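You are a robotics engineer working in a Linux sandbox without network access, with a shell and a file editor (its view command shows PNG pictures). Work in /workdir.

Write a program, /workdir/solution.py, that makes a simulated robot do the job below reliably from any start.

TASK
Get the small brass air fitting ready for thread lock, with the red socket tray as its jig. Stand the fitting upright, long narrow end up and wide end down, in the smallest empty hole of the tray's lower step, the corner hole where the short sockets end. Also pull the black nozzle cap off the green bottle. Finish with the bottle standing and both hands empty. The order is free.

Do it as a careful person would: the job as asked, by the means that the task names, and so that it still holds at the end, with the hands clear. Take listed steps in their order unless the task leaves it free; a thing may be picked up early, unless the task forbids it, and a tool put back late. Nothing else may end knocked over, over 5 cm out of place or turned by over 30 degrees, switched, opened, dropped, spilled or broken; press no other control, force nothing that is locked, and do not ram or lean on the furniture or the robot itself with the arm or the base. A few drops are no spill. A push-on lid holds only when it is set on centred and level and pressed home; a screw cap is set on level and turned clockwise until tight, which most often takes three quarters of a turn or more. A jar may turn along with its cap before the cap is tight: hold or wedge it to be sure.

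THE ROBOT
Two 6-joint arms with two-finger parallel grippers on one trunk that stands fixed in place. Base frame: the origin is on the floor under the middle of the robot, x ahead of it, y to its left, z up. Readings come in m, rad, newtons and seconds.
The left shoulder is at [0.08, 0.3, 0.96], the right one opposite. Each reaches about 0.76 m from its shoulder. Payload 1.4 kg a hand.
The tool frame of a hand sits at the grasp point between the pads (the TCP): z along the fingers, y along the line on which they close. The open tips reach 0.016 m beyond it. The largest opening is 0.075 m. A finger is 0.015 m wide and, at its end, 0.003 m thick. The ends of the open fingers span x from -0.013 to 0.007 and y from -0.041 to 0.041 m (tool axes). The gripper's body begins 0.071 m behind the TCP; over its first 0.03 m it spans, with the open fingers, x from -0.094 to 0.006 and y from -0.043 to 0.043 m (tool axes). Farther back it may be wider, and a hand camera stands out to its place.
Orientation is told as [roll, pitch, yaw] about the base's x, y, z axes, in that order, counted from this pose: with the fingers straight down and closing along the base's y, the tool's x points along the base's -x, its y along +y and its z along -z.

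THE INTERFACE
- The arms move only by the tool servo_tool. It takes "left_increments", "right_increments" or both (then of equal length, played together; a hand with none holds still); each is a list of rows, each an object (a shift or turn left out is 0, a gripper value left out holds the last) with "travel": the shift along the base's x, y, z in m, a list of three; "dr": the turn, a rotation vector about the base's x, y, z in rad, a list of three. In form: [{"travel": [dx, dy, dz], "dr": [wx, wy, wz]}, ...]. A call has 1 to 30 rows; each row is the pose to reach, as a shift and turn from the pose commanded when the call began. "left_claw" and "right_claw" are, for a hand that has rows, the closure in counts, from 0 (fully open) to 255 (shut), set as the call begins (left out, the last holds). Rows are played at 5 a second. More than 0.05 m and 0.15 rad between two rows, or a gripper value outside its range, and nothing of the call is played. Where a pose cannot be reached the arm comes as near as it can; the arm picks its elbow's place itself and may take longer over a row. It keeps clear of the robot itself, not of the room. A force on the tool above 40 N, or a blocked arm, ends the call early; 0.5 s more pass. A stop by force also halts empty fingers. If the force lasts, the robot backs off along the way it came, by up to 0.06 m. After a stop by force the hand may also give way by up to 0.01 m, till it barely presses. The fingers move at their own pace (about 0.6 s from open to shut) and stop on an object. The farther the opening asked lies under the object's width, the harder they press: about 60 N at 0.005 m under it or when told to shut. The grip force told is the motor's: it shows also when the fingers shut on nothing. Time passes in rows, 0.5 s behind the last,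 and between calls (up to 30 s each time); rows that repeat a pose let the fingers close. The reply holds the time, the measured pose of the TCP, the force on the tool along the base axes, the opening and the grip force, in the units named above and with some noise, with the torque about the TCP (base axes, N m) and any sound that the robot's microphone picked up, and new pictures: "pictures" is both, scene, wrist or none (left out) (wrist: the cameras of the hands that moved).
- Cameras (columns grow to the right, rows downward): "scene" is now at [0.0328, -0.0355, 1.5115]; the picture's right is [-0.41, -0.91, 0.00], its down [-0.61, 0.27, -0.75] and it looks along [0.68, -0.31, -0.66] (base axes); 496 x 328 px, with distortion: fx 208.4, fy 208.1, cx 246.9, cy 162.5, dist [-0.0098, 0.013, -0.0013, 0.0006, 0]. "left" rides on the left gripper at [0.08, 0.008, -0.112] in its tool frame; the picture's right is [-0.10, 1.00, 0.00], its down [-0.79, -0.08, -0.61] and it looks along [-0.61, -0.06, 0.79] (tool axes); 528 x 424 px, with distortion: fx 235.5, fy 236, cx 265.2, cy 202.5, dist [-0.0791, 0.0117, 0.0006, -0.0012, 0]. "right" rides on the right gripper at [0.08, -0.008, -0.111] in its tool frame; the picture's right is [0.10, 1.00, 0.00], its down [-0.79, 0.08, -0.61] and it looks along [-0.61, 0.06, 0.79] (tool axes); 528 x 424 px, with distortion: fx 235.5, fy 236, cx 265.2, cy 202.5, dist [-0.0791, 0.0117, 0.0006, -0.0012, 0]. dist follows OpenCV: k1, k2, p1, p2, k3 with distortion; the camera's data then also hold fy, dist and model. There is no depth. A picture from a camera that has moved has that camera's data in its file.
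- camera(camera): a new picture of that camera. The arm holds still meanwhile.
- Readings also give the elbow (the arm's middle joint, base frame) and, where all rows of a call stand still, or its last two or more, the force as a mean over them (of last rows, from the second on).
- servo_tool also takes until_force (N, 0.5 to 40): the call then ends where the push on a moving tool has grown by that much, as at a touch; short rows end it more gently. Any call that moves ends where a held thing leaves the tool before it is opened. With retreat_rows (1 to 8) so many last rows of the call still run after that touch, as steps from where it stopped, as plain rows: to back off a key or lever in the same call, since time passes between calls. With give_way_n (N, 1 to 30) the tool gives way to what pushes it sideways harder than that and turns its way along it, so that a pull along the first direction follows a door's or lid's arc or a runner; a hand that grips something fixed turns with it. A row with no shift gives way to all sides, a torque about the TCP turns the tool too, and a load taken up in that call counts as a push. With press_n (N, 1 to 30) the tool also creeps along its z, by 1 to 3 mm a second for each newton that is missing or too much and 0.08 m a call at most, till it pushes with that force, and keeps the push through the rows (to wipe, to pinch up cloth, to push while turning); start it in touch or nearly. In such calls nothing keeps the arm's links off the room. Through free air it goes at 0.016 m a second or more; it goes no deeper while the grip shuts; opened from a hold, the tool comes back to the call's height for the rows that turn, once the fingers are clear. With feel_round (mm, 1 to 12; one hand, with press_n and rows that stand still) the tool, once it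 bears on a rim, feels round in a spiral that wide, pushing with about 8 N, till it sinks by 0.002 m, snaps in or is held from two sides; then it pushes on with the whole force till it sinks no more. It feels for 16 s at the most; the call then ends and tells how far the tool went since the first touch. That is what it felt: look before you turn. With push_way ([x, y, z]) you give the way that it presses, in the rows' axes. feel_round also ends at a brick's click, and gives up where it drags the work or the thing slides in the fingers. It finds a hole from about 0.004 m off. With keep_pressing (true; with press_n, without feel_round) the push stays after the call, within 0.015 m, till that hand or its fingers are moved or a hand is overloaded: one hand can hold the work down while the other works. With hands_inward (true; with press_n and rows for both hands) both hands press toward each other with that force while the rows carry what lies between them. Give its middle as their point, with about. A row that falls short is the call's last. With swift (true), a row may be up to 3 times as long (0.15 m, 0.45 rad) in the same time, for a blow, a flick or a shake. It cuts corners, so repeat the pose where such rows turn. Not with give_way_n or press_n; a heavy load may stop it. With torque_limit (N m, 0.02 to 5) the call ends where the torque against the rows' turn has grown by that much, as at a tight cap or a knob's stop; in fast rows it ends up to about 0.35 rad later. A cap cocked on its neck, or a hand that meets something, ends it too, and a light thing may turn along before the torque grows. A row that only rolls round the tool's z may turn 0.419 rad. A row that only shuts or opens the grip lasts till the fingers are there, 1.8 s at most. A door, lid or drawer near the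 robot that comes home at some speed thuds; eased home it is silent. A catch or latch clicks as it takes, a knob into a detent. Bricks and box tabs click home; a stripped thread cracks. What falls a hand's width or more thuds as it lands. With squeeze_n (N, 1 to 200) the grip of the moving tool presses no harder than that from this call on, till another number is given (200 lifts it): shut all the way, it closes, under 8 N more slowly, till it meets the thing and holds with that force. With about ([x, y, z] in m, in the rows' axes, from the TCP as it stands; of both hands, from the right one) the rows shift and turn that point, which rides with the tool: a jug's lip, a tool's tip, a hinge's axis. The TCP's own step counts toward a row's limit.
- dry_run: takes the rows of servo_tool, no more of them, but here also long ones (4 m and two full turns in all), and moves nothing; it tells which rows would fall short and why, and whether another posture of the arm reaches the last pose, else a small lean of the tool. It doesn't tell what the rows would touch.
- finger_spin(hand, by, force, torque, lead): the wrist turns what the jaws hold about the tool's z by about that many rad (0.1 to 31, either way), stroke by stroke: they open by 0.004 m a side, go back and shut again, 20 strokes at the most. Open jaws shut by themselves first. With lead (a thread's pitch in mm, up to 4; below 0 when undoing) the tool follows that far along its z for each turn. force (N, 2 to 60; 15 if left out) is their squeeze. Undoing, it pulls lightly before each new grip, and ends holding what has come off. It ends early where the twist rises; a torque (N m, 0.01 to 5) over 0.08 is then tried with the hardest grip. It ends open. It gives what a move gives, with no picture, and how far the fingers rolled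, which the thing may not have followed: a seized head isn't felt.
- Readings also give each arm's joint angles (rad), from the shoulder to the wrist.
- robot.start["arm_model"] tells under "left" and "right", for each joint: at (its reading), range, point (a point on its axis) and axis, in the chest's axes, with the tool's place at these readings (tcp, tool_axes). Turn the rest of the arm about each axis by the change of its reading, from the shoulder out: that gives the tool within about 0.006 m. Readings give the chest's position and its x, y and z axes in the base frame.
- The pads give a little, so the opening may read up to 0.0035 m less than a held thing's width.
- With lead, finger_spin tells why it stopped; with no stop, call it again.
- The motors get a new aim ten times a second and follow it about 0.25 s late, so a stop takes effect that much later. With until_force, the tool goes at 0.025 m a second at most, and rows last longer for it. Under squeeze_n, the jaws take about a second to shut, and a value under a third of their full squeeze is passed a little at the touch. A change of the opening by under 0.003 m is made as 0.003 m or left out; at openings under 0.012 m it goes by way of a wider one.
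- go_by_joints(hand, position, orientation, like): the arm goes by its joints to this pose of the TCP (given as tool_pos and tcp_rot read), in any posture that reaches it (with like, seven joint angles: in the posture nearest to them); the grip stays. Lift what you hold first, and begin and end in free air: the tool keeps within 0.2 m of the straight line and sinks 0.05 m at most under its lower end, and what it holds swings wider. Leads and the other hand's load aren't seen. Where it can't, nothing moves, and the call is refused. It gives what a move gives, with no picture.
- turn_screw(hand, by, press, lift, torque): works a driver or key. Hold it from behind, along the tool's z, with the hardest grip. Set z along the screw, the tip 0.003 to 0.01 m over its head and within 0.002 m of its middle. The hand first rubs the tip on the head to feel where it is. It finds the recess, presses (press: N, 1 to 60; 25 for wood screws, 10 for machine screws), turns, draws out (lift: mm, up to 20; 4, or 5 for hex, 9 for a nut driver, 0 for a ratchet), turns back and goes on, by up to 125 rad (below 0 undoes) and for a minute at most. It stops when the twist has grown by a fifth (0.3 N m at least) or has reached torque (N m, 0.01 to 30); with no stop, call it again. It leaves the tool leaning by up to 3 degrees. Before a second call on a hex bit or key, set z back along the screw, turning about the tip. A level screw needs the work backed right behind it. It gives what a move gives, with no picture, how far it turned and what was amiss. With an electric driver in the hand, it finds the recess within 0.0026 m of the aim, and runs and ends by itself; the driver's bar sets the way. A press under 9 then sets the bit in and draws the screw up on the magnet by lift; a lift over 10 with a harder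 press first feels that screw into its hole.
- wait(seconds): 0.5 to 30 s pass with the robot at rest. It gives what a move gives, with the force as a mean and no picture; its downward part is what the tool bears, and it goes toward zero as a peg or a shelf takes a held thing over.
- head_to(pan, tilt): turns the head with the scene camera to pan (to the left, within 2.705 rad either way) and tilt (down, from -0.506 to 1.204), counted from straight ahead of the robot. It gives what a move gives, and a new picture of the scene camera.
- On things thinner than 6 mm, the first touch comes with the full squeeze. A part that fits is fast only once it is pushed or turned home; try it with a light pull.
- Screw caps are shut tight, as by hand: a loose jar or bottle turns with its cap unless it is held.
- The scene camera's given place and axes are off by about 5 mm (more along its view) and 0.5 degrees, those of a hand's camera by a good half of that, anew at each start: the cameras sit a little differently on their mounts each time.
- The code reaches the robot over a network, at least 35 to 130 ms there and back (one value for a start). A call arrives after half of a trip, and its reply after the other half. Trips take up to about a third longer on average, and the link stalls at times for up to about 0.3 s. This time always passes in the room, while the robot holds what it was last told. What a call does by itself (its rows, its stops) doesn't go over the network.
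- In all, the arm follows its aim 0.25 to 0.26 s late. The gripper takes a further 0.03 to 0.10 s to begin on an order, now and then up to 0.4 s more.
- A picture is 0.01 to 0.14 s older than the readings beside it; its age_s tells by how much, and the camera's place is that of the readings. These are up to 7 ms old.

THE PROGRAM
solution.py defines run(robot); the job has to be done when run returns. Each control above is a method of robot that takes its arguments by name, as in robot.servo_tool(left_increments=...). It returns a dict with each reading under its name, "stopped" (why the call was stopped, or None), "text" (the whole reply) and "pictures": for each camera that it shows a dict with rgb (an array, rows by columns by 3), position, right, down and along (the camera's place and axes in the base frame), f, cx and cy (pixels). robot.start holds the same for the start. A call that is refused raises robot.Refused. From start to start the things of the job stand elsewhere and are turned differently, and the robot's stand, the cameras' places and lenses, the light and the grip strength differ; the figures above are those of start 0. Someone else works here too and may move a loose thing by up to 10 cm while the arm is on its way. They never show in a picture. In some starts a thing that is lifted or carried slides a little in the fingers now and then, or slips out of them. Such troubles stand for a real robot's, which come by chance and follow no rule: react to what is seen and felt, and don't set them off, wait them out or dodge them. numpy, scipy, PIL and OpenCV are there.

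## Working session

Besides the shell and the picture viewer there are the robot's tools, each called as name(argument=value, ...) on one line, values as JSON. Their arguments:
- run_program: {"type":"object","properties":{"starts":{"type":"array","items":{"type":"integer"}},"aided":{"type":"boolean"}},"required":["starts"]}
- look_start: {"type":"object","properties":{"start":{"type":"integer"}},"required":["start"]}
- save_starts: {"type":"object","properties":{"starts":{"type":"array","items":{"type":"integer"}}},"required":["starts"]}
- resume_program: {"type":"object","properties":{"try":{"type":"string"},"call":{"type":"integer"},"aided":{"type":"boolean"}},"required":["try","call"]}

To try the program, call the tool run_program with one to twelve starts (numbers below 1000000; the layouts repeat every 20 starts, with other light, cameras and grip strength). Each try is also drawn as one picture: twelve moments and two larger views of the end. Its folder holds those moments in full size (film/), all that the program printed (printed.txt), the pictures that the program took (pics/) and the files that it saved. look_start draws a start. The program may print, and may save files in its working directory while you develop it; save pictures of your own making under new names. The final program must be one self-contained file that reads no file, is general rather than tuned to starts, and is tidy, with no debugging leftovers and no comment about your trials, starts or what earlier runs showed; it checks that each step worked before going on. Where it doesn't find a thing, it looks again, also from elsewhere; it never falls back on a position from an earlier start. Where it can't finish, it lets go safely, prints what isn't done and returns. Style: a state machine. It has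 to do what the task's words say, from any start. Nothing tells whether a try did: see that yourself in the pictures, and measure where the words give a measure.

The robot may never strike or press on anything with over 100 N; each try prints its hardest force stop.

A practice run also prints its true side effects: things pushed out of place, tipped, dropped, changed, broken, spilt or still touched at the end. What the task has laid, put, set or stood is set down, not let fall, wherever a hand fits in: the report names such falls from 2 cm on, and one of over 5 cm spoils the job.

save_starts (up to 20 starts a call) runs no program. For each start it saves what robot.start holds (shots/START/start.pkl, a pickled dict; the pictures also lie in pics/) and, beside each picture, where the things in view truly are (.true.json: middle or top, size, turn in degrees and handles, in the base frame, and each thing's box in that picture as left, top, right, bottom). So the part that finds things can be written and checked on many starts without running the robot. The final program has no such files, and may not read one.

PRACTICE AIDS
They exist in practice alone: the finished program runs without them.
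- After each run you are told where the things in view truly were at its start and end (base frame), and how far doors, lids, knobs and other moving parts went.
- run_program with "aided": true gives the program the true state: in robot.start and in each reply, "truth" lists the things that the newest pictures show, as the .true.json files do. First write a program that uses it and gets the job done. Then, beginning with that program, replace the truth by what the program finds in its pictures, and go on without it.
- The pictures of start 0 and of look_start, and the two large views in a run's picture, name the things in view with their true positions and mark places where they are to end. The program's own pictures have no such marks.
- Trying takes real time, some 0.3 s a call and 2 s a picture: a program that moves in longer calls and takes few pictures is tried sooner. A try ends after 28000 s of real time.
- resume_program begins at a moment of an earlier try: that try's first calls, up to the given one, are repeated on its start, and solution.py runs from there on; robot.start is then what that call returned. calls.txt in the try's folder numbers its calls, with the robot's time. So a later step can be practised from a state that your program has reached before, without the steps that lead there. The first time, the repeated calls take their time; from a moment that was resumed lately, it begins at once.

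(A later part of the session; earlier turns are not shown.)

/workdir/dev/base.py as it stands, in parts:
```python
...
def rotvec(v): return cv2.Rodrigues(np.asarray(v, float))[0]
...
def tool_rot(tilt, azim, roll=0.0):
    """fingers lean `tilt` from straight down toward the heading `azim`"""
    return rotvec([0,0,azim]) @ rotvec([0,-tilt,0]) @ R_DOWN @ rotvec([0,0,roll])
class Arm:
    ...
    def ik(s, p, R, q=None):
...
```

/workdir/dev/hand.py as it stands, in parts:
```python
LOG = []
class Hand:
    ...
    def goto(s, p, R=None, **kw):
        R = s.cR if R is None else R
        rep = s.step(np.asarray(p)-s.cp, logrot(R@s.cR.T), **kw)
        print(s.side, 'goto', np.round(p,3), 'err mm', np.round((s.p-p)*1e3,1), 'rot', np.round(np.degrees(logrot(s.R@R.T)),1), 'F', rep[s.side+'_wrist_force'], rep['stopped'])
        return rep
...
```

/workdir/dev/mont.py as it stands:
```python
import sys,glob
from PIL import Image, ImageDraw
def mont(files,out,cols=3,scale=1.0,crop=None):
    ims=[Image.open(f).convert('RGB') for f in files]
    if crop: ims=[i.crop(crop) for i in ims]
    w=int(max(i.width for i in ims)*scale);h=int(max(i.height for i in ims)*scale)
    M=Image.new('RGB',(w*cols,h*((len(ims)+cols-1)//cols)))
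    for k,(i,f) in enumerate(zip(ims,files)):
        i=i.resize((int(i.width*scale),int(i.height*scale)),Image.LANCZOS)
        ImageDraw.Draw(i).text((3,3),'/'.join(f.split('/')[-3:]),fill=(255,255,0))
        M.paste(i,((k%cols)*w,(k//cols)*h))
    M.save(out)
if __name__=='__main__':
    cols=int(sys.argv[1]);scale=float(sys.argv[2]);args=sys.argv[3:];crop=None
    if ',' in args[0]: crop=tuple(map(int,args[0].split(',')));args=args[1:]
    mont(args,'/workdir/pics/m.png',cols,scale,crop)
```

View /workdir/pics/m.png

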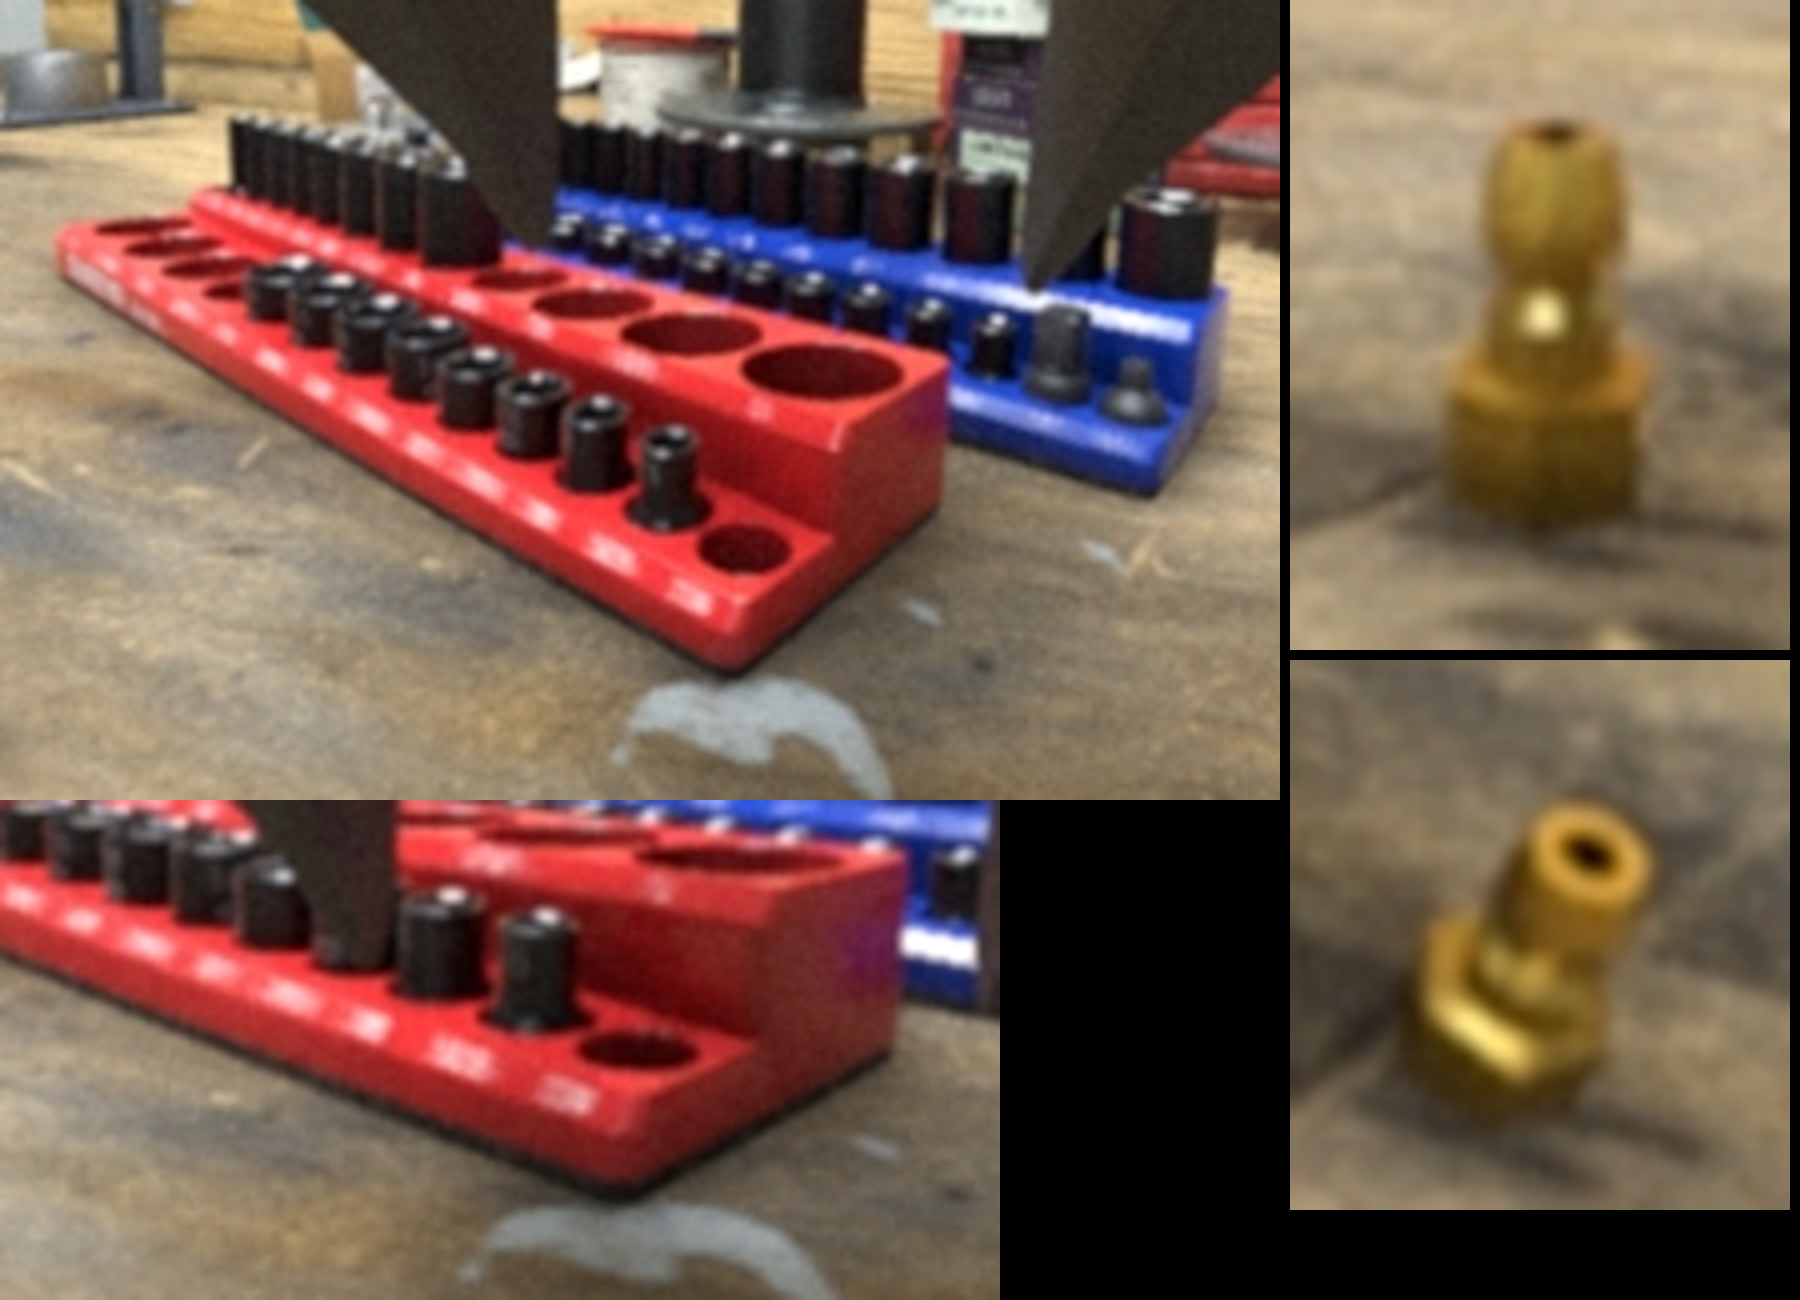

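View /workdir/pics/m2.png

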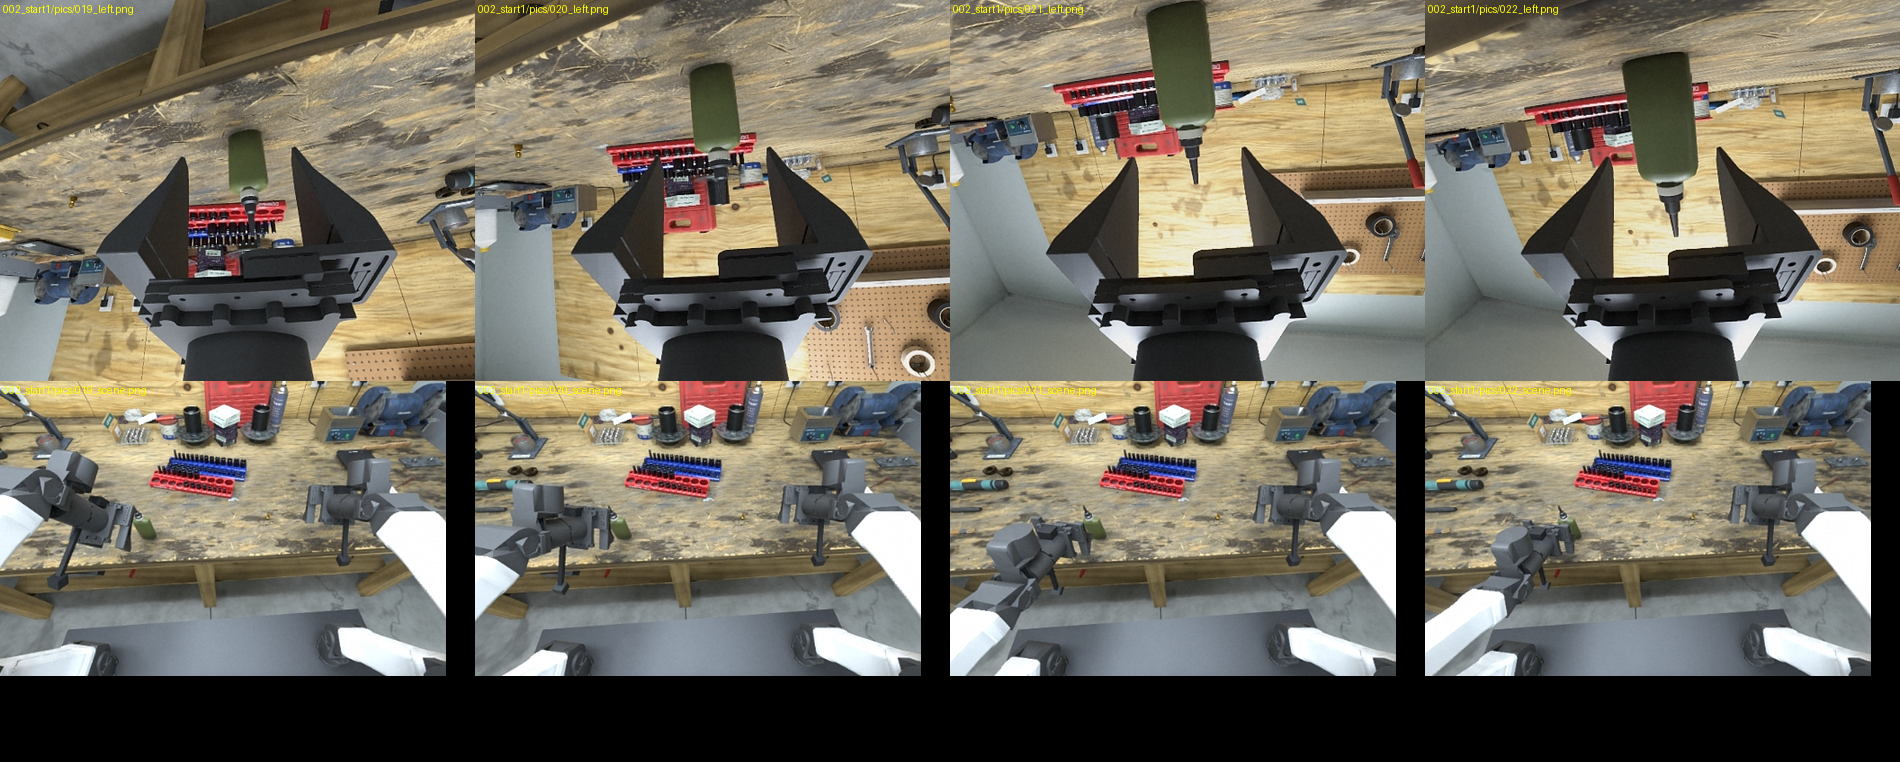

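```bash
cd /workdir/dev; cat > cam.py <<'EOF'
class View:
    def __init__(s, pic):
        s.rgb = np.asarray(pic['rgb']); s.c = np.array(pic['position'], float)
        U,_,V = np.linalg.svd(np.array([pic['right'], pic['down'], pic['along']], float).T); s.R = U@V
        s.K = np.array([[pic['f'],0,pic['cx']],[0,pic.get('fy',pic['f']),pic['cy']],[0,0,1.0]])
        s.dist = np.array(pic.get('dist', np.zeros(5)), float)
    def project(s, P, R=None, c=None):
        X = (np.asarray(P,float) - (s.c if c is None else c)) @ (s.R if R is None else R)
        z = np.maximum(X[...,2],1e-3); x = X[...,0]/z; y = X[...,1]/z
        r2 = np.minimum(x*x+y*y, 4); k1,k2,p1,p2,k3 = s.dist
        g = 1 + r2*(k1 + r2*(k2 + r2*k3))
        return np.stack([s.K[0,0]*(x*g+2*p1*x*y+p2*(r2+2*x*x))+s.K[0,2], s.K[1,1]*(y*g+p1*(r2+2*y*y)+2*p2*x*y)+s.K[1,2]], -1)
    def rays(s, uv):
        uv = np.asarray(uv,float)
        n = cv2.undistortPointsIter(uv.reshape(-1,1,2), s.K, s.dist, None, None, (3,20,1e-9)).reshape(-1,2)
        d = np.c_[n, np.ones(len(n))] @ s.R.T
        return (d/np.linalg.norm(d,axis=1)[:,None]).reshape(uv.shape[:-1]+(3,))
    def on_level(s, uv, z):
        d = s.rays(uv); return s.c + d*((z-s.c[2])/d[...,2])[...,None]
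EOF
cat > lib.py <<'EOF'
import os
for f in ('base.py','cam.py'): exec(open('/workdir/dev/'+f).read())
from PIL import Image
np.set_printoptions(precision=4,suppress=True,linewidth=160)
def truth(rep, name):
    for t in rep.get('truth',[]):
        if t['name'] == name: return t
EOF
python3 -c "
from lib import *
L=pickle.load(open('../runs/002_start1/log.pkl','rb'))
for r in L[2:]:
  for c,p in r.get('pictures',{}).items():
    v=View(p)
    print(c,r['t'],v.c,end=' ')
    for n in ['brass air fitting','nozzle cap']:
      t=truth(r,n)
      if t: print(n[:5],v.project(t['centre']).round(1),t.get('box'),end=' ')
    print()
print(L[-1]['truth'][:3])
"
cat > ex2.py <<'EOF'
def run(robot):
    L, R = Hand(robot,'left'), Hand(robot,'right')
    d = np.radians
    fit = np.array(truth(robot.start,'brass air fitting')['centre'])
    hole = np.array(truth(robot.start,'red tray front row 1/4 hole')['top'])
    for h in (L,R): h.goto(np.r_[h.cp[:2],1.03])
    def az(p, h): return np.arctan2(p[1]-(0.3 if h is L else -0.3), p[0]-0.06)
    def u(a): return np.array([np.cos(a),np.sin(a),0])
    a = az(fit,R)
    for tilt, back, up, da in [(35,0.05,0.10,0),(35,0.0,0.08,0),(45,-0.02,0.06,0),(55,-0.04,0.06,0),(55,-0.06,0.06,0),(55,-0.06,0.06,30),(55,-0.06,0.06,-30),(50,0,0.06,0)]:
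        rep = R.goto(fit-back*u(a+d(da))+[0,0,up], tool_rot(d(tilt),a+d(da)), pictures='wrist', hold=2)
    a = az(hole,R)
    for tilt, back, up, da in [(45,0.1,0.12,0),(35,0.04,0.14,0),(45,-0.03,0.12,0),(45,-0.04,0.1,0),(35,0.0,0.1,0),(45,0.0,0.1,-40),(45,0.0,0.1,-20),(45,0.0,0.1,40),(45,0.02,0.1,60),(45,0.0,0.06,20),(45,0.0,0.06,0),(45,0.0,0.06,-20),(50,0.02,0.06,0)]:
        p, Q = hole-back*u(a+d(da))+[0,0,up], tool_rot(d(tilt),a+d(da))
        if R.arm.ik(p,Q,R.q)[1] > 1e-3: print('skip'); continue
        R.goto(p,Q, pictures='wrist', hold=2)
    pickle.dump(LOG, open('log.pkl','wb'))
EOF
cat base.py hand.py ex2.py > ../solution.py
```

```text
right 5.5 [ 0.3418 -0.2597  1.1066] brass [269.1 211.3] None nozzl [736.  341.4] None 
right 7.1 [ 0.3209 -0.2632  1.048 ] brass [271.8 189.7] None nozzl [708.9 334.6] None 
right 9.0 [ 0.2982 -0.2674  0.9845] brass [273.6 155.5] None nozzl [626.6 292.1] None 
right 10.1 [ 0.3146 -0.2649  0.9648] brass [274.9 172.2] None nozzl [658.7 316. ] None 
right 11.3 [ 0.3457 -0.2585  0.9836] brass [279.1 132.2] None nozzl [711.8 305.2] None 
right 13.0 [ 0.3758 -0.1865  1.0354] brass [136.3  -3.6] None nozzl [579.5 243.2] None 
right 15.3 [ 0.3813 -0.1855  1.0709] brass [168.6 132.1] None nozzl [629.5 341.8] None 
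right 16.8 [ 0.4273 -0.1685  1.0444] brass [123.8   2.7] None nozzl [713.4 311.4] None 
right 18.4 [ 0.4868 -0.145   1.0159] brass [-12373.5 -20922.1] None nozzl [939.2 304.6] None 
right 19.7 [ 0.4893 -0.144   0.9712] brass [-14540.2 -13929.6] None nozzl [997.  405.7] None 
right 21.0 [ 0.4528 -0.159   0.9724] brass [-160.8 -171.6] None nozzl [791.2 354.1] None 
scene 25.7 [ 0.0295 -0.0049  1.4945] brass [298.5 148.8] None nozzl [151.  143.4] None 
left 25.7 [0.1976 0.2827 1.1367] brass [ 74.7 225.9] None nozzl [277.1 248.7] None 
scene 27.6 [ 0.0295 -0.0049  1.4945] brass [298.5 148.8] None nozzl [151.  143.4] None 
left 27.6 [0.2144 0.2795 1.0612] brass [ 43.7 167.1] None nozzl [273.3 211.1] None 
scene 29.6 [ 0.0295 -0.0049  1.4945] brass [298.5 148.8] None nozzl [151.  143.4] None 
left 29.6 [0.2374 0.2758 0.9838] brass [ -5.  113.5] None nozzl [270.2 189.4] None 
scene 30.8 [ 0.0295 -0.0049  1.4945] brass [298.5 148.8] None nozzl [151.  143.4] None 
left 30.8 [0.2675 0.2701 0.9348] brass [-16.  144.5] None nozzl [274.4 250.1] None 
[{'name': 'brass air fitting', 'centre': [0.503, -0.213, 0.913], 'size': [0.015, 0.013, 0.027], 'yaw': 67.0, 'tilt': 0, 'foot_top_z': [0.9, 0.927]}, {'name': 'red tray front row 1/4 hole', 'top': [0.637, -0.076, 0.904], 'size': [0.018, 0.018], 'yaw': -105.0}, {'name': 'thread lock bottle', 'centre': [0.446, 0.231, 0.975], 'size': [0.055, 0.029, 0.15], 'yaw': 88.0, 'tilt': 0, 'foot_top_z': [0.9, 1.05]}]
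```

run_program(starts=[10], aided=true)

```text
start 10: the program ran to its end; ended at 41 s after 22 calls; force stops 0; side effects: none; picture: runs/003_start10/film.png
truly, at the start (base frame, m): brass air fitting middle [0.509, -0.212, 0.913], turned 173.0 degrees; red tray front row 1/4 hole top [0.587, -0.176, 0.904], turned -105.0 degrees; thread lock bottle middle [0.519, 0.108, 0.975], turned -169.0 degrees; nozzle cap middle [0.519, 0.108, 1.039], turned -169.0 degrees; tester hex middle [0.453, -0.788, 0.95], turned to 0.0 degrees (shut 0.0, open 60.0); red peak pointer middle [0.498, -0.767, 0.946], turned to 0.0 degrees (shut 0.0, open 62.0); grease brush middle [0.441, 0.672, 0.903], turned -82.0 degrees
truly, at the end (base frame, m): brass air fitting middle [0.509, -0.212, 0.913], turned 173.0 degrees; red tray front row 1/4 hole top [0.587, -0.176, 0.904], turned -105.0 degrees; thread lock bottle middle [0.519, 0.108, 0.975], turned -169.0 degrees; short socket middle [0.593, -0.156, 0.917], turned -111.0 degrees; short socket middle [0.599, -0.136, 0.917], turned -131.0 degrees; short socket middle [0.604, -0.116, 0.917], turned -107.0 degrees; short socket middle [0.61, -0.095, 0.917], turned -139.0 degrees; short socket middle [0.618, -0.074, 0.918], turned -35.0 degrees; large drive adapter middle [0.693, -0.224, 0.922], turned -62.0 degrees; small drive adapter middle [0.687, -0.245, 0.917], turned -64.0 degrees; short socket middle [0.701, -0.205, 0.917], turned -152.0 degrees; short socket middle [0.706, -0.185, 0.917], turned 16.0 degrees; short socket middle [0.625, -0.05, 0.918], turned -109.0 degrees; short socket middle [0.712, -0.163, 0.917], turned 66.0 degrees; short socket middle [0.717, -0.143, 0.917], turned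 -142.0 degrees; short socket middle [0.723, -0.122, 0.917], turned 36.0 degrees
truly, parts that move: tester hex turns from 0 (shut) to 60 (open) degrees: 0 at the start, 0 to 0 on the way, 0 at the end; red peak pointer turns from 0 (shut) to 62 (open) degrees: 0 at the start, 0 to 0 on the way, 0 at the end
left goto [0.306 0.301 1.03 ] err mm [0.5 0.1 0.9] rot [ 0.  -0.   0.1] F [2.1, 0.0, 1.4] None
right goto [ 0.243 -0.468  1.03 ] err mm [ 0.8 -0.4  1.8] rot [-0.   0.   0.1] F [1.6, -0.9, 1.3] None
right goto [ 0.46  -0.222  1.013] err mm [-2.8 -0.9  1.5] rot [0.1 0.2 0.3] F [-4.1, -1.9, -1.3] None
right goto [ 0.509 -0.212  0.993] err mm [-0.8 -1.4  0.2] rot [0.1 0.  0.4] F [-4.0, -1.3, -2.6] None
right goto [ 0.529 -0.208  0.973] err mm [ 3.  -0.5 -5.8] rot [-0.4  0.6  0.2] F [4.7, 1.5, 0.8] None
right goto [ 0.548 -0.204  0.973] err mm [ 1.4 -1.4 -5. ] rot [-0.4  0.8  0.1] F [4.2, 1.5, 1.1] None
right goto [ 0.568 -0.2    0.973] err mm [ 1.3 -1.9  3.6] rot [-0.1 -0.7  0. ] F [-5.0, -1.3, -1.1] None
right goto [ 0.554 -0.173  0.973] err mm [-1.7  1.4  2.5] rot [ 0.1 -0.3 -0.2] F [-5.0, 0.2, -1.4] None
right goto [ 0.566 -0.231  0.973] err mm [-1.7 -0.7  2.3] rot [ 0.  -0.2  0.1] F [-4.8, -2.2, -1.1] None
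right goto [ 0.509 -0.212  0.973] err mm [ 1.6  2.  -2.1] rot [ 0.1  0.1 -0. ] F [2.2, 1.0, -0.1] None
right goto [ 0.49  -0.199  1.024] err mm [ 0.7 -2.1 -6. ] rot [ 0.   0.9 -0.4] F [-0.2, -0.6, -2.6] None
right goto [ 0.548 -0.185  1.044] err mm [ 0.3 -2.4  0.4] rot [ 0.3 -0.5 -0.1] F [-8.6, -1.8, -5.2] None
right goto [ 0.616 -0.169  1.024] err mm [-3.5 -2.   2. ] rot [-0.2  0.1  0.1] F [-7.3, -1.9, -3.6] None
right goto [ 0.626 -0.167  1.004] err mm [-3.  -2.5  6.5] rot [-0.1 -0.6  0.1] F [-0.2, -0.8, 0.8] None
right goto [ 0.587 -0.176  1.004] err mm [ 0.9 -1.1  1.3] rot [ 0.1 -0.8  0. ] F [-1.1, -0.2, 0.7] None
right goto [ 0.587 -0.176  1.004] err mm [ 0.5 -1.2  6.9] rot [ 0.4 -0.8  0.3] F [-6.5, -3.8, -2.8] None
right goto [ 0.587 -0.176  1.004] err mm [ 0.4  1.  -6.8] rot [-0.4  0.8 -0.1] F [6.6, 2.8, 1.7] None
right goto [ 0.587 -0.176  1.004] err mm [-0.3  0.   4. ] rot [ 0.1 -0.7 -0.2] F [-6.7, -0.2, -2.8] None
skip
right goto [ 0.587 -0.176  0.964] err mm [-0.4 -3.1 -6.7] rot [-0.2  1.   0.2] F [6.0, -0.1, 0.7] None
right goto [ 0.587 -0.176  0.964] err mm [ 0.8 -1.8 -6.4] rot [-0.2  0.7  0.2] F [6.1, 1.4, 1.0] None
right goto [ 0.587 -0.176  0.964] err mm [ 0.4 -1.4  4.2] rot [ 0.  -0.5  0.4] F [-5.4, -2.4, -1.2] None
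right goto [ 0.568 -0.181  0.964] err mm [-1.4  1.4 -4.7] rot [-0.3  0.8 -0.2] F [5.1, 2.1, 0.3] None
```

```bash
cd /workdir; python3 dev/mont.py 5 0.72 $(ls runs/003_start10/pics/*right.png | tail -n +2)
```

```text
(no output)
```

View /workdir/pics/m.png

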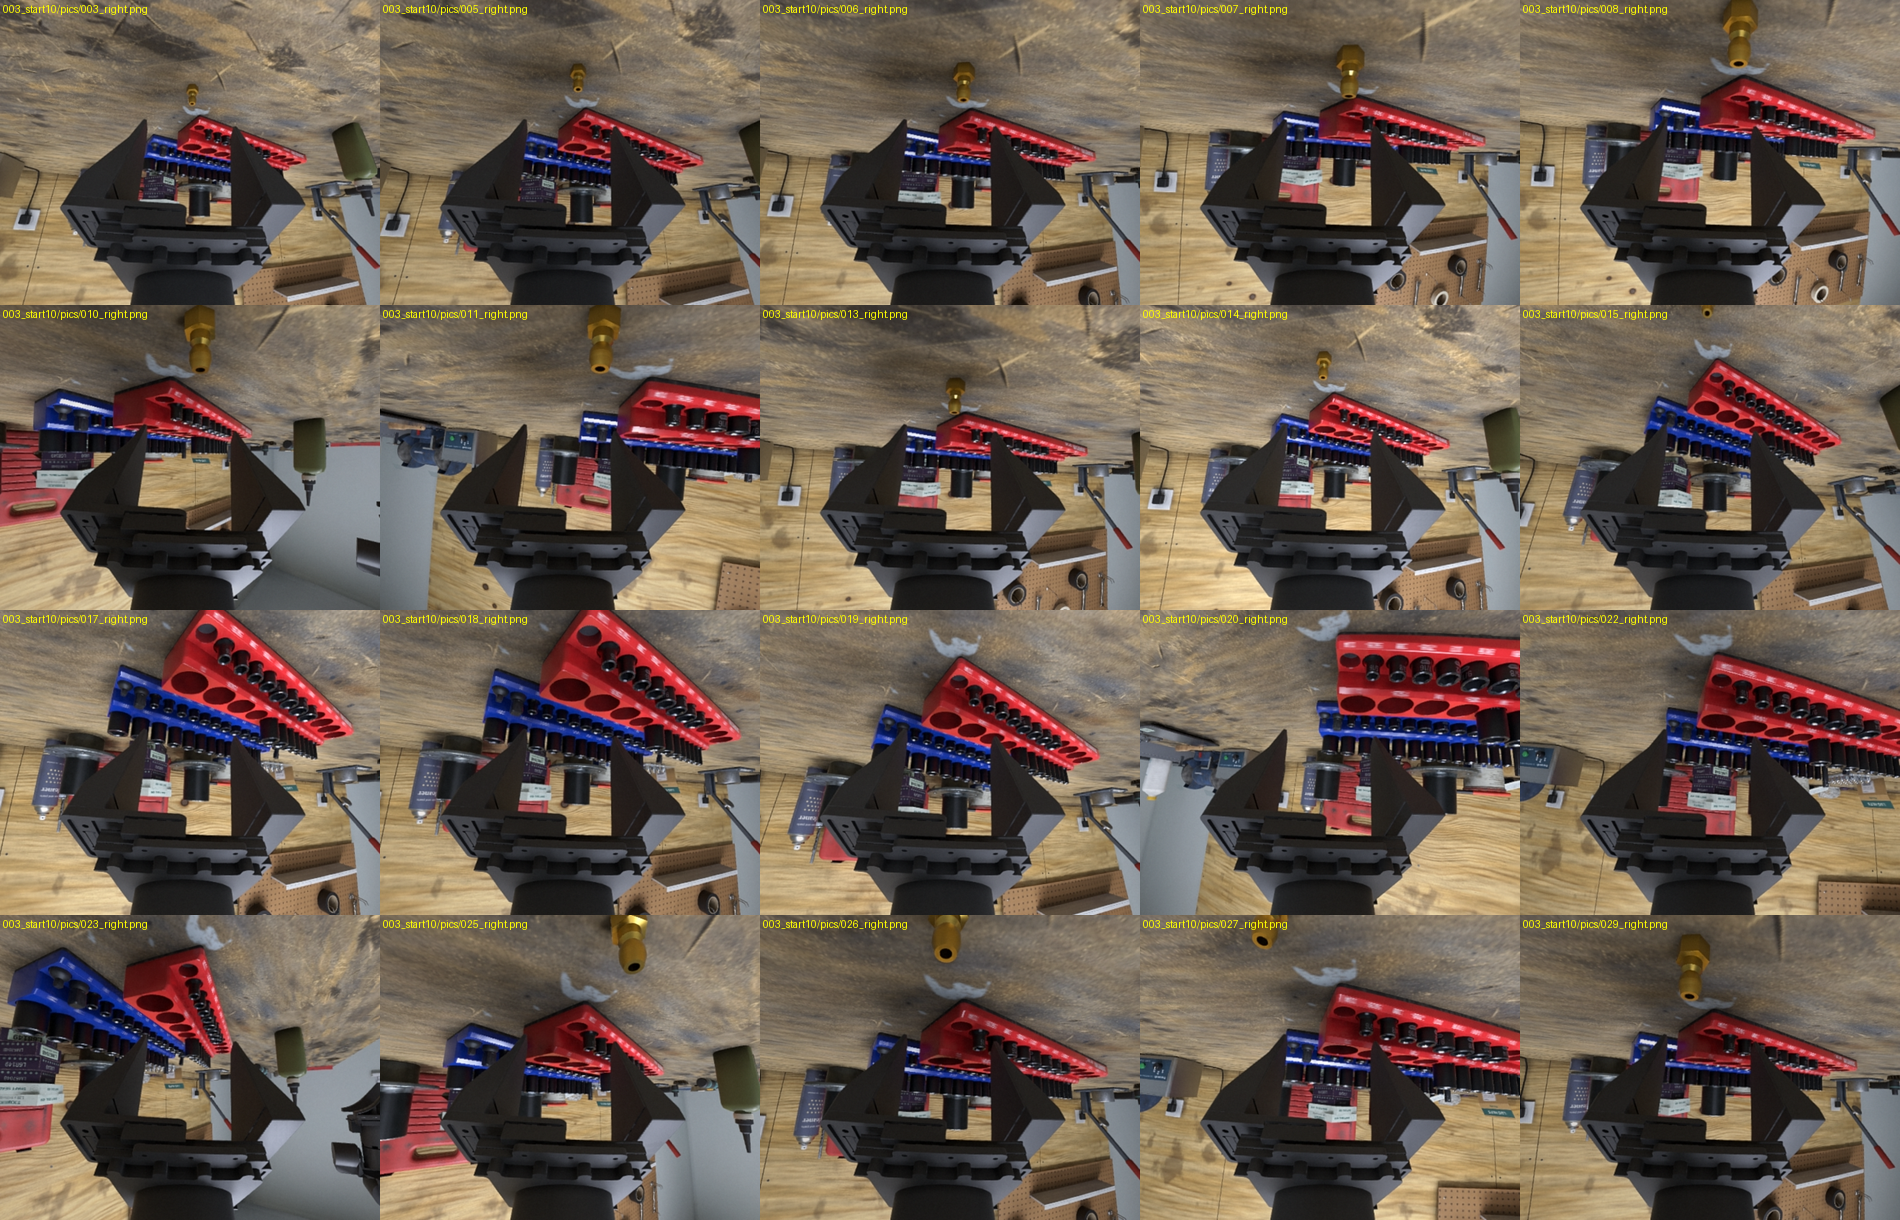

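```bash
cd /workdir/dev; cat > ba.py <<'EOF'
# bundle adjustment of the camera poses on the bench texture (plane z=0.9)
from lib import *
import sys
from scipy.sparse import lil_matrix
def ortho(v,R,c,org,n=(700,700),res=0.0007):
    g=np.stack(np.meshgrid(np.arange(n[0]),np.arange(n[1])),-1)*res+org
    P=np.dstack([g,np.full(g.shape[:2],0.9)])
    uv=v.project(P,R,c).astype(np.float32)
    X=(P-c)@R
    im=cv2.remap(v.rgb,uv[...,0],uv[...,1],cv2.INTER_CUBIC)
    im[(X[...,2]<0.02)]=0
    return im,uv
if __name__=='__main__':
    L=pickle.load(open('../runs/003_start10/log.pkl','rb'))
    V=[View(r['pictures']['right']) for r in L[2:] if 'right' in r.get('pictures',{})]
    hole=np.array([0.587,-0.176,0.9]); a=np.radians(75)
    A=np.array([[np.cos(a),np.sin(a),0],[np.sin(a),-np.cos(a),0],[0,0,1]])
    ims=[]
    for i in (10,14,15,9):
        v=V[i]; im=cv2.resize(v.rgb,None,fx=3,fy=3,interpolation=cv2.INTER_CUBIC)
        u0,u1,v0,v1=-0.0115,0.3515,-0.0172,0.0648
        prof=[(v0,0),(v0,0.01),(v0+0.006,0.016),(0.014,0.016),(0.014,0.032),(0.02,0.038),(v1,0.038),(v1,0)]
        def line(P,col=(0,255,0)):
            P=np.array(P); Q=np.concatenate([np.linspace(p,q,10) for p,q in zip(P[:-1],P[1:])])
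            uv=v.project(Q@A+hole)*3+1
            cv2.polylines(im,[np.int32(uv)],False,col,1)
        for u in(u0,u1): line([(u,)+p for p in prof+prof[:1]])
        for p in prof: line([(u0,)+p,(u1,)+p])
        t=np.linspace(0,6.283,20); line(np.c_[0.009*np.cos(t),0.009*np.sin(t),0*t+0.016])
        ims.append(im[:640,600:1580][::-1,::-1])
    Image.fromarray(np.vstack([np.hstack(ims[:2]),np.hstack(ims[2:])])).save('../pics/m.png')
EOF
python3 ba.py
```

```text
(no output)
```

View /workdir/pics/m.png

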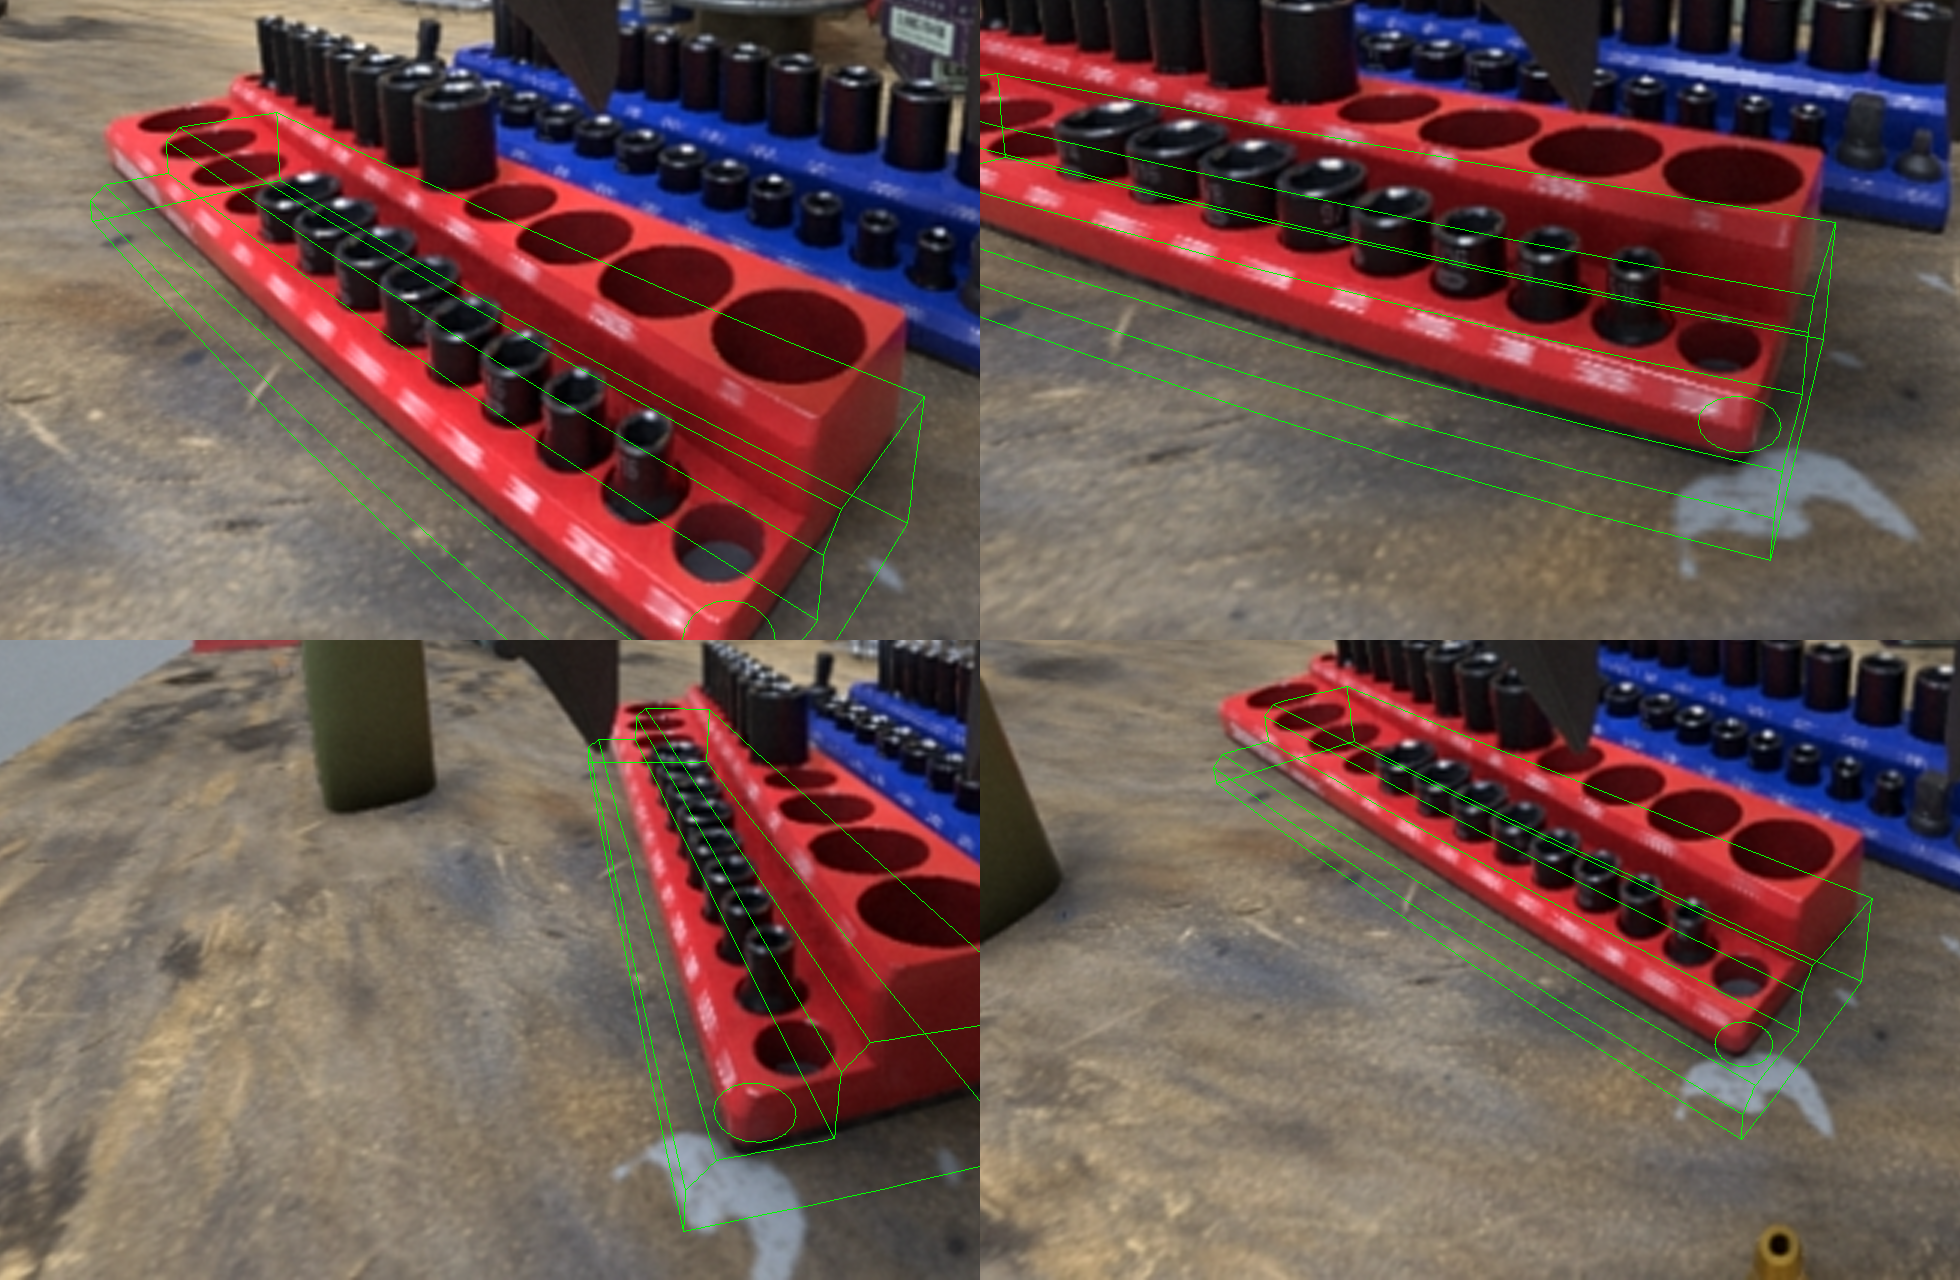

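```bash
cd /workdir/dev; cat > traycal.py <<'EOF'
from lib import *
from scipy import ndimage as ndi
import sys
a=np.radians(75)
A=np.array([[np.cos(a),np.sin(a),0],[np.sin(a),-np.cos(a),0],[0,0,1]])  # rows u,v,z
M0=dict(u0=-0.0115,u1=0.3515,v0=-0.0172,v1=0.0648,zb=0.003,zc=0.010,vc=-0.011,h1=0.016,vr=0.014,zd=0.032,vd=0.02,h2=0.038,
        r0=0.009)
UP=[(0.008,0.042,0.0165),(0.044,0.042,0.016),(0.078,0.042,0.0145),(0.11,0.042,0.013)]
LO=[(0.232,0.003,0.0135),(0.263,0.003,0.014),(0.296,0.003,0.015),(0.331,0.003,0.0165)]
LO=[(0.22,0.003,0.0135),(0.255,0.003,0.014),(0.292,0.003,0.015),(0.331,0.003,0.0165)]
for i,h in enumerate(UP+LO):
    for k,x in zip('uvr',h): M0[f'h{i}{k}']=x
SOCK=[(0.021,0,0.0085,0.031),(0.042,0,0.0085,0.031),(0.063,0,0.0085,0.031),(0.084,0.001,0.0095,0.031),(0.107,0.003,0.0105,0.033),(0.131,0.004,0.0115,0.033),(0.159,0.005,0.0125,0.033),(0.188,0.005,0.013,0.033)]
SOCK+=[(u,0.046,r,0.066) for u,r in [(0.15,0.0135),(0.179,0.0125),(0.207,0.0115),(0.232,0.0105),(0.256,0.0095),(0.278,0.0085),(0.299,0.0085),(0.32,0.008)]]
def model(m):
    prof=np.array([(m['v0'],m['zb']),(m['v0'],m['zc']),(m['vc'],m['h1']),(m['vr'],m['h1']),(m['vr'],m['zd']),(m['vd'],m['h2']),(m['v1'],m['h2']),(m['v1'],m['zb'])])
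    t=np.roll(prof,-1,0)-prof; t/=np.linalg.norm(t,axis=1)[:,None]
    N=np.c_[0*t[:,0],-t[:,1],t[:,0]]
    P=[];T=[];N1=[];N2=[];I=[];K=[]
    us=m['u0']+0.006+(m['u1']-m['u0']-0.012)*np.linspace(0,1,60)**1.6
    for i in (0,6):
        for u in us: P.append((u,*prof[i]));T.append((1,0,0));N1.append(N[i-1]);N2.append(N[i]);K.append(i)
    for e,(u,s) in enumerate(((m['u0'],-1),(m['u1'],1))):
        for i,n in ((0,1),(1,2),(2,6),(3,4),(4,1),(5,10),(6,8),(7,18)):
            for f in np.linspace(0,1,n+2)[1:-1]:
                P.append((u,*(prof[i]*(1-f)+prof[(i+1)%8]*f)));T.append((0,*t[i]));N1.append(N[i]);N2.append((s,0,0));K.append(10+10*e+i)
    holes=[(0,0,m['r0'],m['h1'])]+[(m[f'h{i}u'],m[f'h{i}v'],m[f'h{i}r'],m['h2'] if i<4 else m['h1']) for i in range(8)]
    for j,(u,v,r,z) in enumerate(holes):
        for w in np.linspace(0,2*np.pi,28 if j<3 else 16,endpoint=False):
            c,s=np.cos(w),np.sin(w)
            P.append((u+r*c,v+r*s,z));T.append((-s,c,0));N1.append((0,0,1));N2.append((-c,-s,0));K.append(30+j)
    return [np.array(x,float) for x in (P,T,N1,N2,K)]
def visible(m,P,N1,N2,K,c):
    d=c-P
    f1=(N1*d).sum(1)>0; f2=(N2*d).sum(1)>0
    ok=np.where(K>=30,f1,f1!=f2)
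    S=P[:,None]+d[:,None]/np.linalg.norm(d,axis=1)[:,None,None]*np.geomspace(0.002,0.3,50)[:,None]
    u,v,z=S.transpose(2,0,1); e=0.0005
    top=np.interp(v,[m['v0'],m['vc'],m['vr'],m['vr']+1e-4,m['vd']],[m['zc'],m['h1'],m['h1'],m['zd'],m['h2']])
    ok&=~((u>m['u0']+e)&(u<m['u1']-e)&(v>m['v0']+e)&(v<m['v1']-e)&(z>m['zb']+e)&(z<top-e)).any(1)
    for su,sv,r,h in SOCK: ok&=~((np.hypot(u-su,v-sv)<r+0.002)&(z<h+0.002)).any(1)
    # direction on the red face, away from the edge
    Nf=np.where((f1|(K>=30))[:,None],N1,N2); Nb=np.where((f1|(K>=30))[:,None],N2,N1)
    inn=-(Nb-Nf*(Nb*Nf).sum(1)[:,None]); inn/=np.linalg.norm(inn,axis=1)[:,None]
    return ok,inn
def measure(v,C,red,R,c,m,org,k):
    P,T,N1,N2,K=model(m)
    ok,inn=visible(m,P,N1,N2,K,(c-org)@A.T)
    pr=lambda X:v.project(X@A+org,R,c)
    p=pr(P); t=pr(P+1e-4*T)-p; n=np.c_[t[:,1],-t[:,0]]; n/=np.linalg.norm(n,axis=1)[:,None]+1e-12
    n*=-np.sign(((pr(P+1e-4*inn)-p)*n).sum(1))[:,None]
    ok&=(p[:,0]>4)&(p[:,1]>4)&(p[:,0]<C.shape[1]-5)&(p[:,1]<C.shape[0]-5)&(((P@A+org-c)@R)[:,2]>0.02)
    s=np.arange(-k-1,k+1.01,0.25)
    Q=p[:,None]+n[:,None]*s[:,None]
    prof=ndi.map_coordinates(C,[Q[...,1],Q[...,0]],order=1,mode='nearest')
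    g=prof[:,:-8]-prof[:,8:]; ss=s[4:-4]
    j=np.argmax(g*np.exp(-0.5*(ss/k)**2),1); i=np.arange(len(j))
    w=np.clip(g-0.5*g[i,j][:,None],0,None)*(np.abs(ss-ss[j][:,None])<1.6)
    off=(w*ss).sum(1)/(w.sum(1)+1e-9)
    q=p+n*off[:,None]; qi=q-1.5*n
    ok&=(g[i,j]>18)&(ndi.map_coordinates(red,[qi[:,1],qi[:,0]],order=1,mode='nearest')>0.5)&(j>0)&(j<len(ss)-1)
    return np.nonzero(ok)[0],q[ok],n[ok]
def chan(v):
    f=v.rgb.astype(np.float32); C=f[...,0]-f[...,1]
    return C,((C>0.45*f[...,0])&(f[...,0]>40)&(f[...,2]<0.7*f[...,0])&(f[...,1]-f[...,2]<0.2*f[...,0])).astype(np.float32)
def pose(v,x): return rotvec(x[:3])@v.R, v.c+x[3:6]
def coarse(v,red,m,org):
    prof=[(m['v0'],m['zb']),(m['v0'],m['zc']),(m['vc'],m['h1']),(m['vd'],m['h2']),(m['v1'],m['h2']),(m['v1'],m['zb'])]
    im=np.zeros(red.shape,np.uint8)
    us=np.linspace(m['u0'],m['u1'],12)
    for a_,b_ in zip(us,us[1:]):
        cv2.fillConvexPoly(im,cv2.convexHull(np.int32(v.project(np.array([(u,)+p for u in(a_,b_) for p in prof])@A+org))),1)
    k=40
    t=im.astype(np.float32); t=t-0.7*(cv2.dilate(t,np.ones((15,15)))-t)
    r=cv2.matchTemplate(np.pad(red,k),t,cv2.TM_CCORR)
    dy,dx=np.array(np.unravel_index(r.argmax(),r.shape))-k
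    p=np.array(ndi.center_of_mass(im))[::-1]
    d=v.rays([p,p+[dx,dy]])
    return np.r_[np.cross(d[1],d[0]),0,0,0]
def fitpose(v,m,org,x=None):
    C,red=chan(v)
    if x is None: x=coarse(v,red,m,org)
    P=model(m)[0]@A+org
    for k in (12,9,6,5,4,3,2.5,2):
        i,q,n=measure(v,C,red,*pose(v,x),m,org,k)
        f=lambda x:np.r_[((v.project(P[i],*pose(v,x))-q)*n).sum(1),x[:3]/0.1,x[3:]/0.015]
        r=least_squares(f,x,loss='cauchy',f_scale=k/4,x_scale=[.01]*3+[.002]*3); x=r.x
    return x,len(i),np.median(np.abs(r.fun))
def draw(v,x,m,org,z=3):
    im=cv2.resize(v.rgb,None,fx=z,fy=z,interpolation=cv2.INTER_CUBIC)
    P,T,N1,N2,K=model(m);R,c=pose(v,x)
    ok,_=visible(m,P,N1,N2,K,(c-org)@A.T)
    i,q,n=measure(v,*chan(v),R,c,m,org,2)
    for j in np.nonzero(ok)[0]:
        p=(v.project(P[j]@A+org,R,c)+.5)*z-.5
        cv2.circle(im,tuple(np.int32(p.round())),1,(0,255,0) if j in i else (0,255,255),-1)
    return im
if __name__=='__main__':
    D=[]
    for run,h in (('003_start10',(0.587,-0.176)),('002_start1',(0.637,-0.076))):
        L=pickle.load(open(f'../runs/{run}/log.pkl','rb'))
        V=[View(r['pictures']['right']) for r in L[2:] if 'right' in r.get('pictures',{})]
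        if run[2]=='2': V=[V[i] for i in (5,8,9,10)]
        D+=[(v,np.r_[h,0.9]) for v in V]
    m=dict(M0)
    X=[]
    for v,org in D:
        x,n,e=fitpose(v,m,org); X.append(x); print(np.degrees(x[:3]).round(1),(x[3:]*1e3).round(1),n,round(e,2))
    pickle.dump((D,X,m),open('tc.pkl','wb'))
    ims=[draw(D[i][0],X[i],m,D[i][1])[:640,600:1580][::-1,::-1] for i in (10,14,15,9)]
    Image.fromarray(np.vstack([np.hstack(ims[:2]),np.hstack(ims[2:])])).save('../pics/m.png')
EOF
python3 traycal.py
```

```text
[-1.1  5.1  0.1] [-1.7 -4.9  5.4] 250 0.54
[-1.1  4.9 -1.1] [-1.7  0.6  3.1] 219 0.39
[-1.   5.2 -1.6] [-4.7 -0.   0.2] 186 0.34
[-0.9  5.7 -1.7] [-4.5  1.5 -2.9] 171 0.39
[-0.8  5.4 -0.8] [-3.4 -2.8 -2.4] 194 0.5
[1.5 7.1 1.8] [ -0.4 -11.1  -2.4] 192 0.31
[0.5 5.9 1.7] [ -1.9 -11.7  -0.7] 162 0.44
[-0.9  5.7 -1.7] [-5.6  4.4 -0.5] 189 0.41
[-1.4  4.2 -1.2] [-3.   2.5 -4.9] 226 0.37
[-1.1  6.  -0.5] [ 2.4 -1.6  6.8] 243 0.39
[-1.2  5.8 -0.1] [ 2.3 -3.7  0.4] 212 0.46
[1.3 6.7 1. ] [  4.  -11.    0.8] 194 0.26
[-1.1  6.1 -0.4] [ 2.  -2.8  3.8] 224 0.42
[1.8 8.5 1.7] [  3.2 -14.2  15. ] 164 0.19
[-1.7  8.7 -1.6] [ 2.1  1.9 11.6] 177 0.48
[-0.3  7.4  0.3] [ 3.  -4.1  1.7] 251 0.46
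[-0.7  6.6 -0.9] [-1.8 -6.   2.3] 202 0.4
[-1.1  4.7 -0.8] [ 0.6 -3.4 -4.1] 171 0.32
[-1.4  8.5 -2.2] [-1.9 -0.9 12.1] 157 0.53
[-1.4  5.3 -1.7] [-4.5  1.4 -2. ] 175 0.41
[-0.6  0.5 -3.6] [-10.5  12.    3.7] 206 0.36
[-1.   1.  -3.5] [-7.2 10.4  4.4] 213 0.39
[ 0.8  2.1 -1.8] [-8.   1.5  5. ] 174 0.29
[-0.6  1.  -4. ] [-9.2 13.2  2.3] 168 0.52
```

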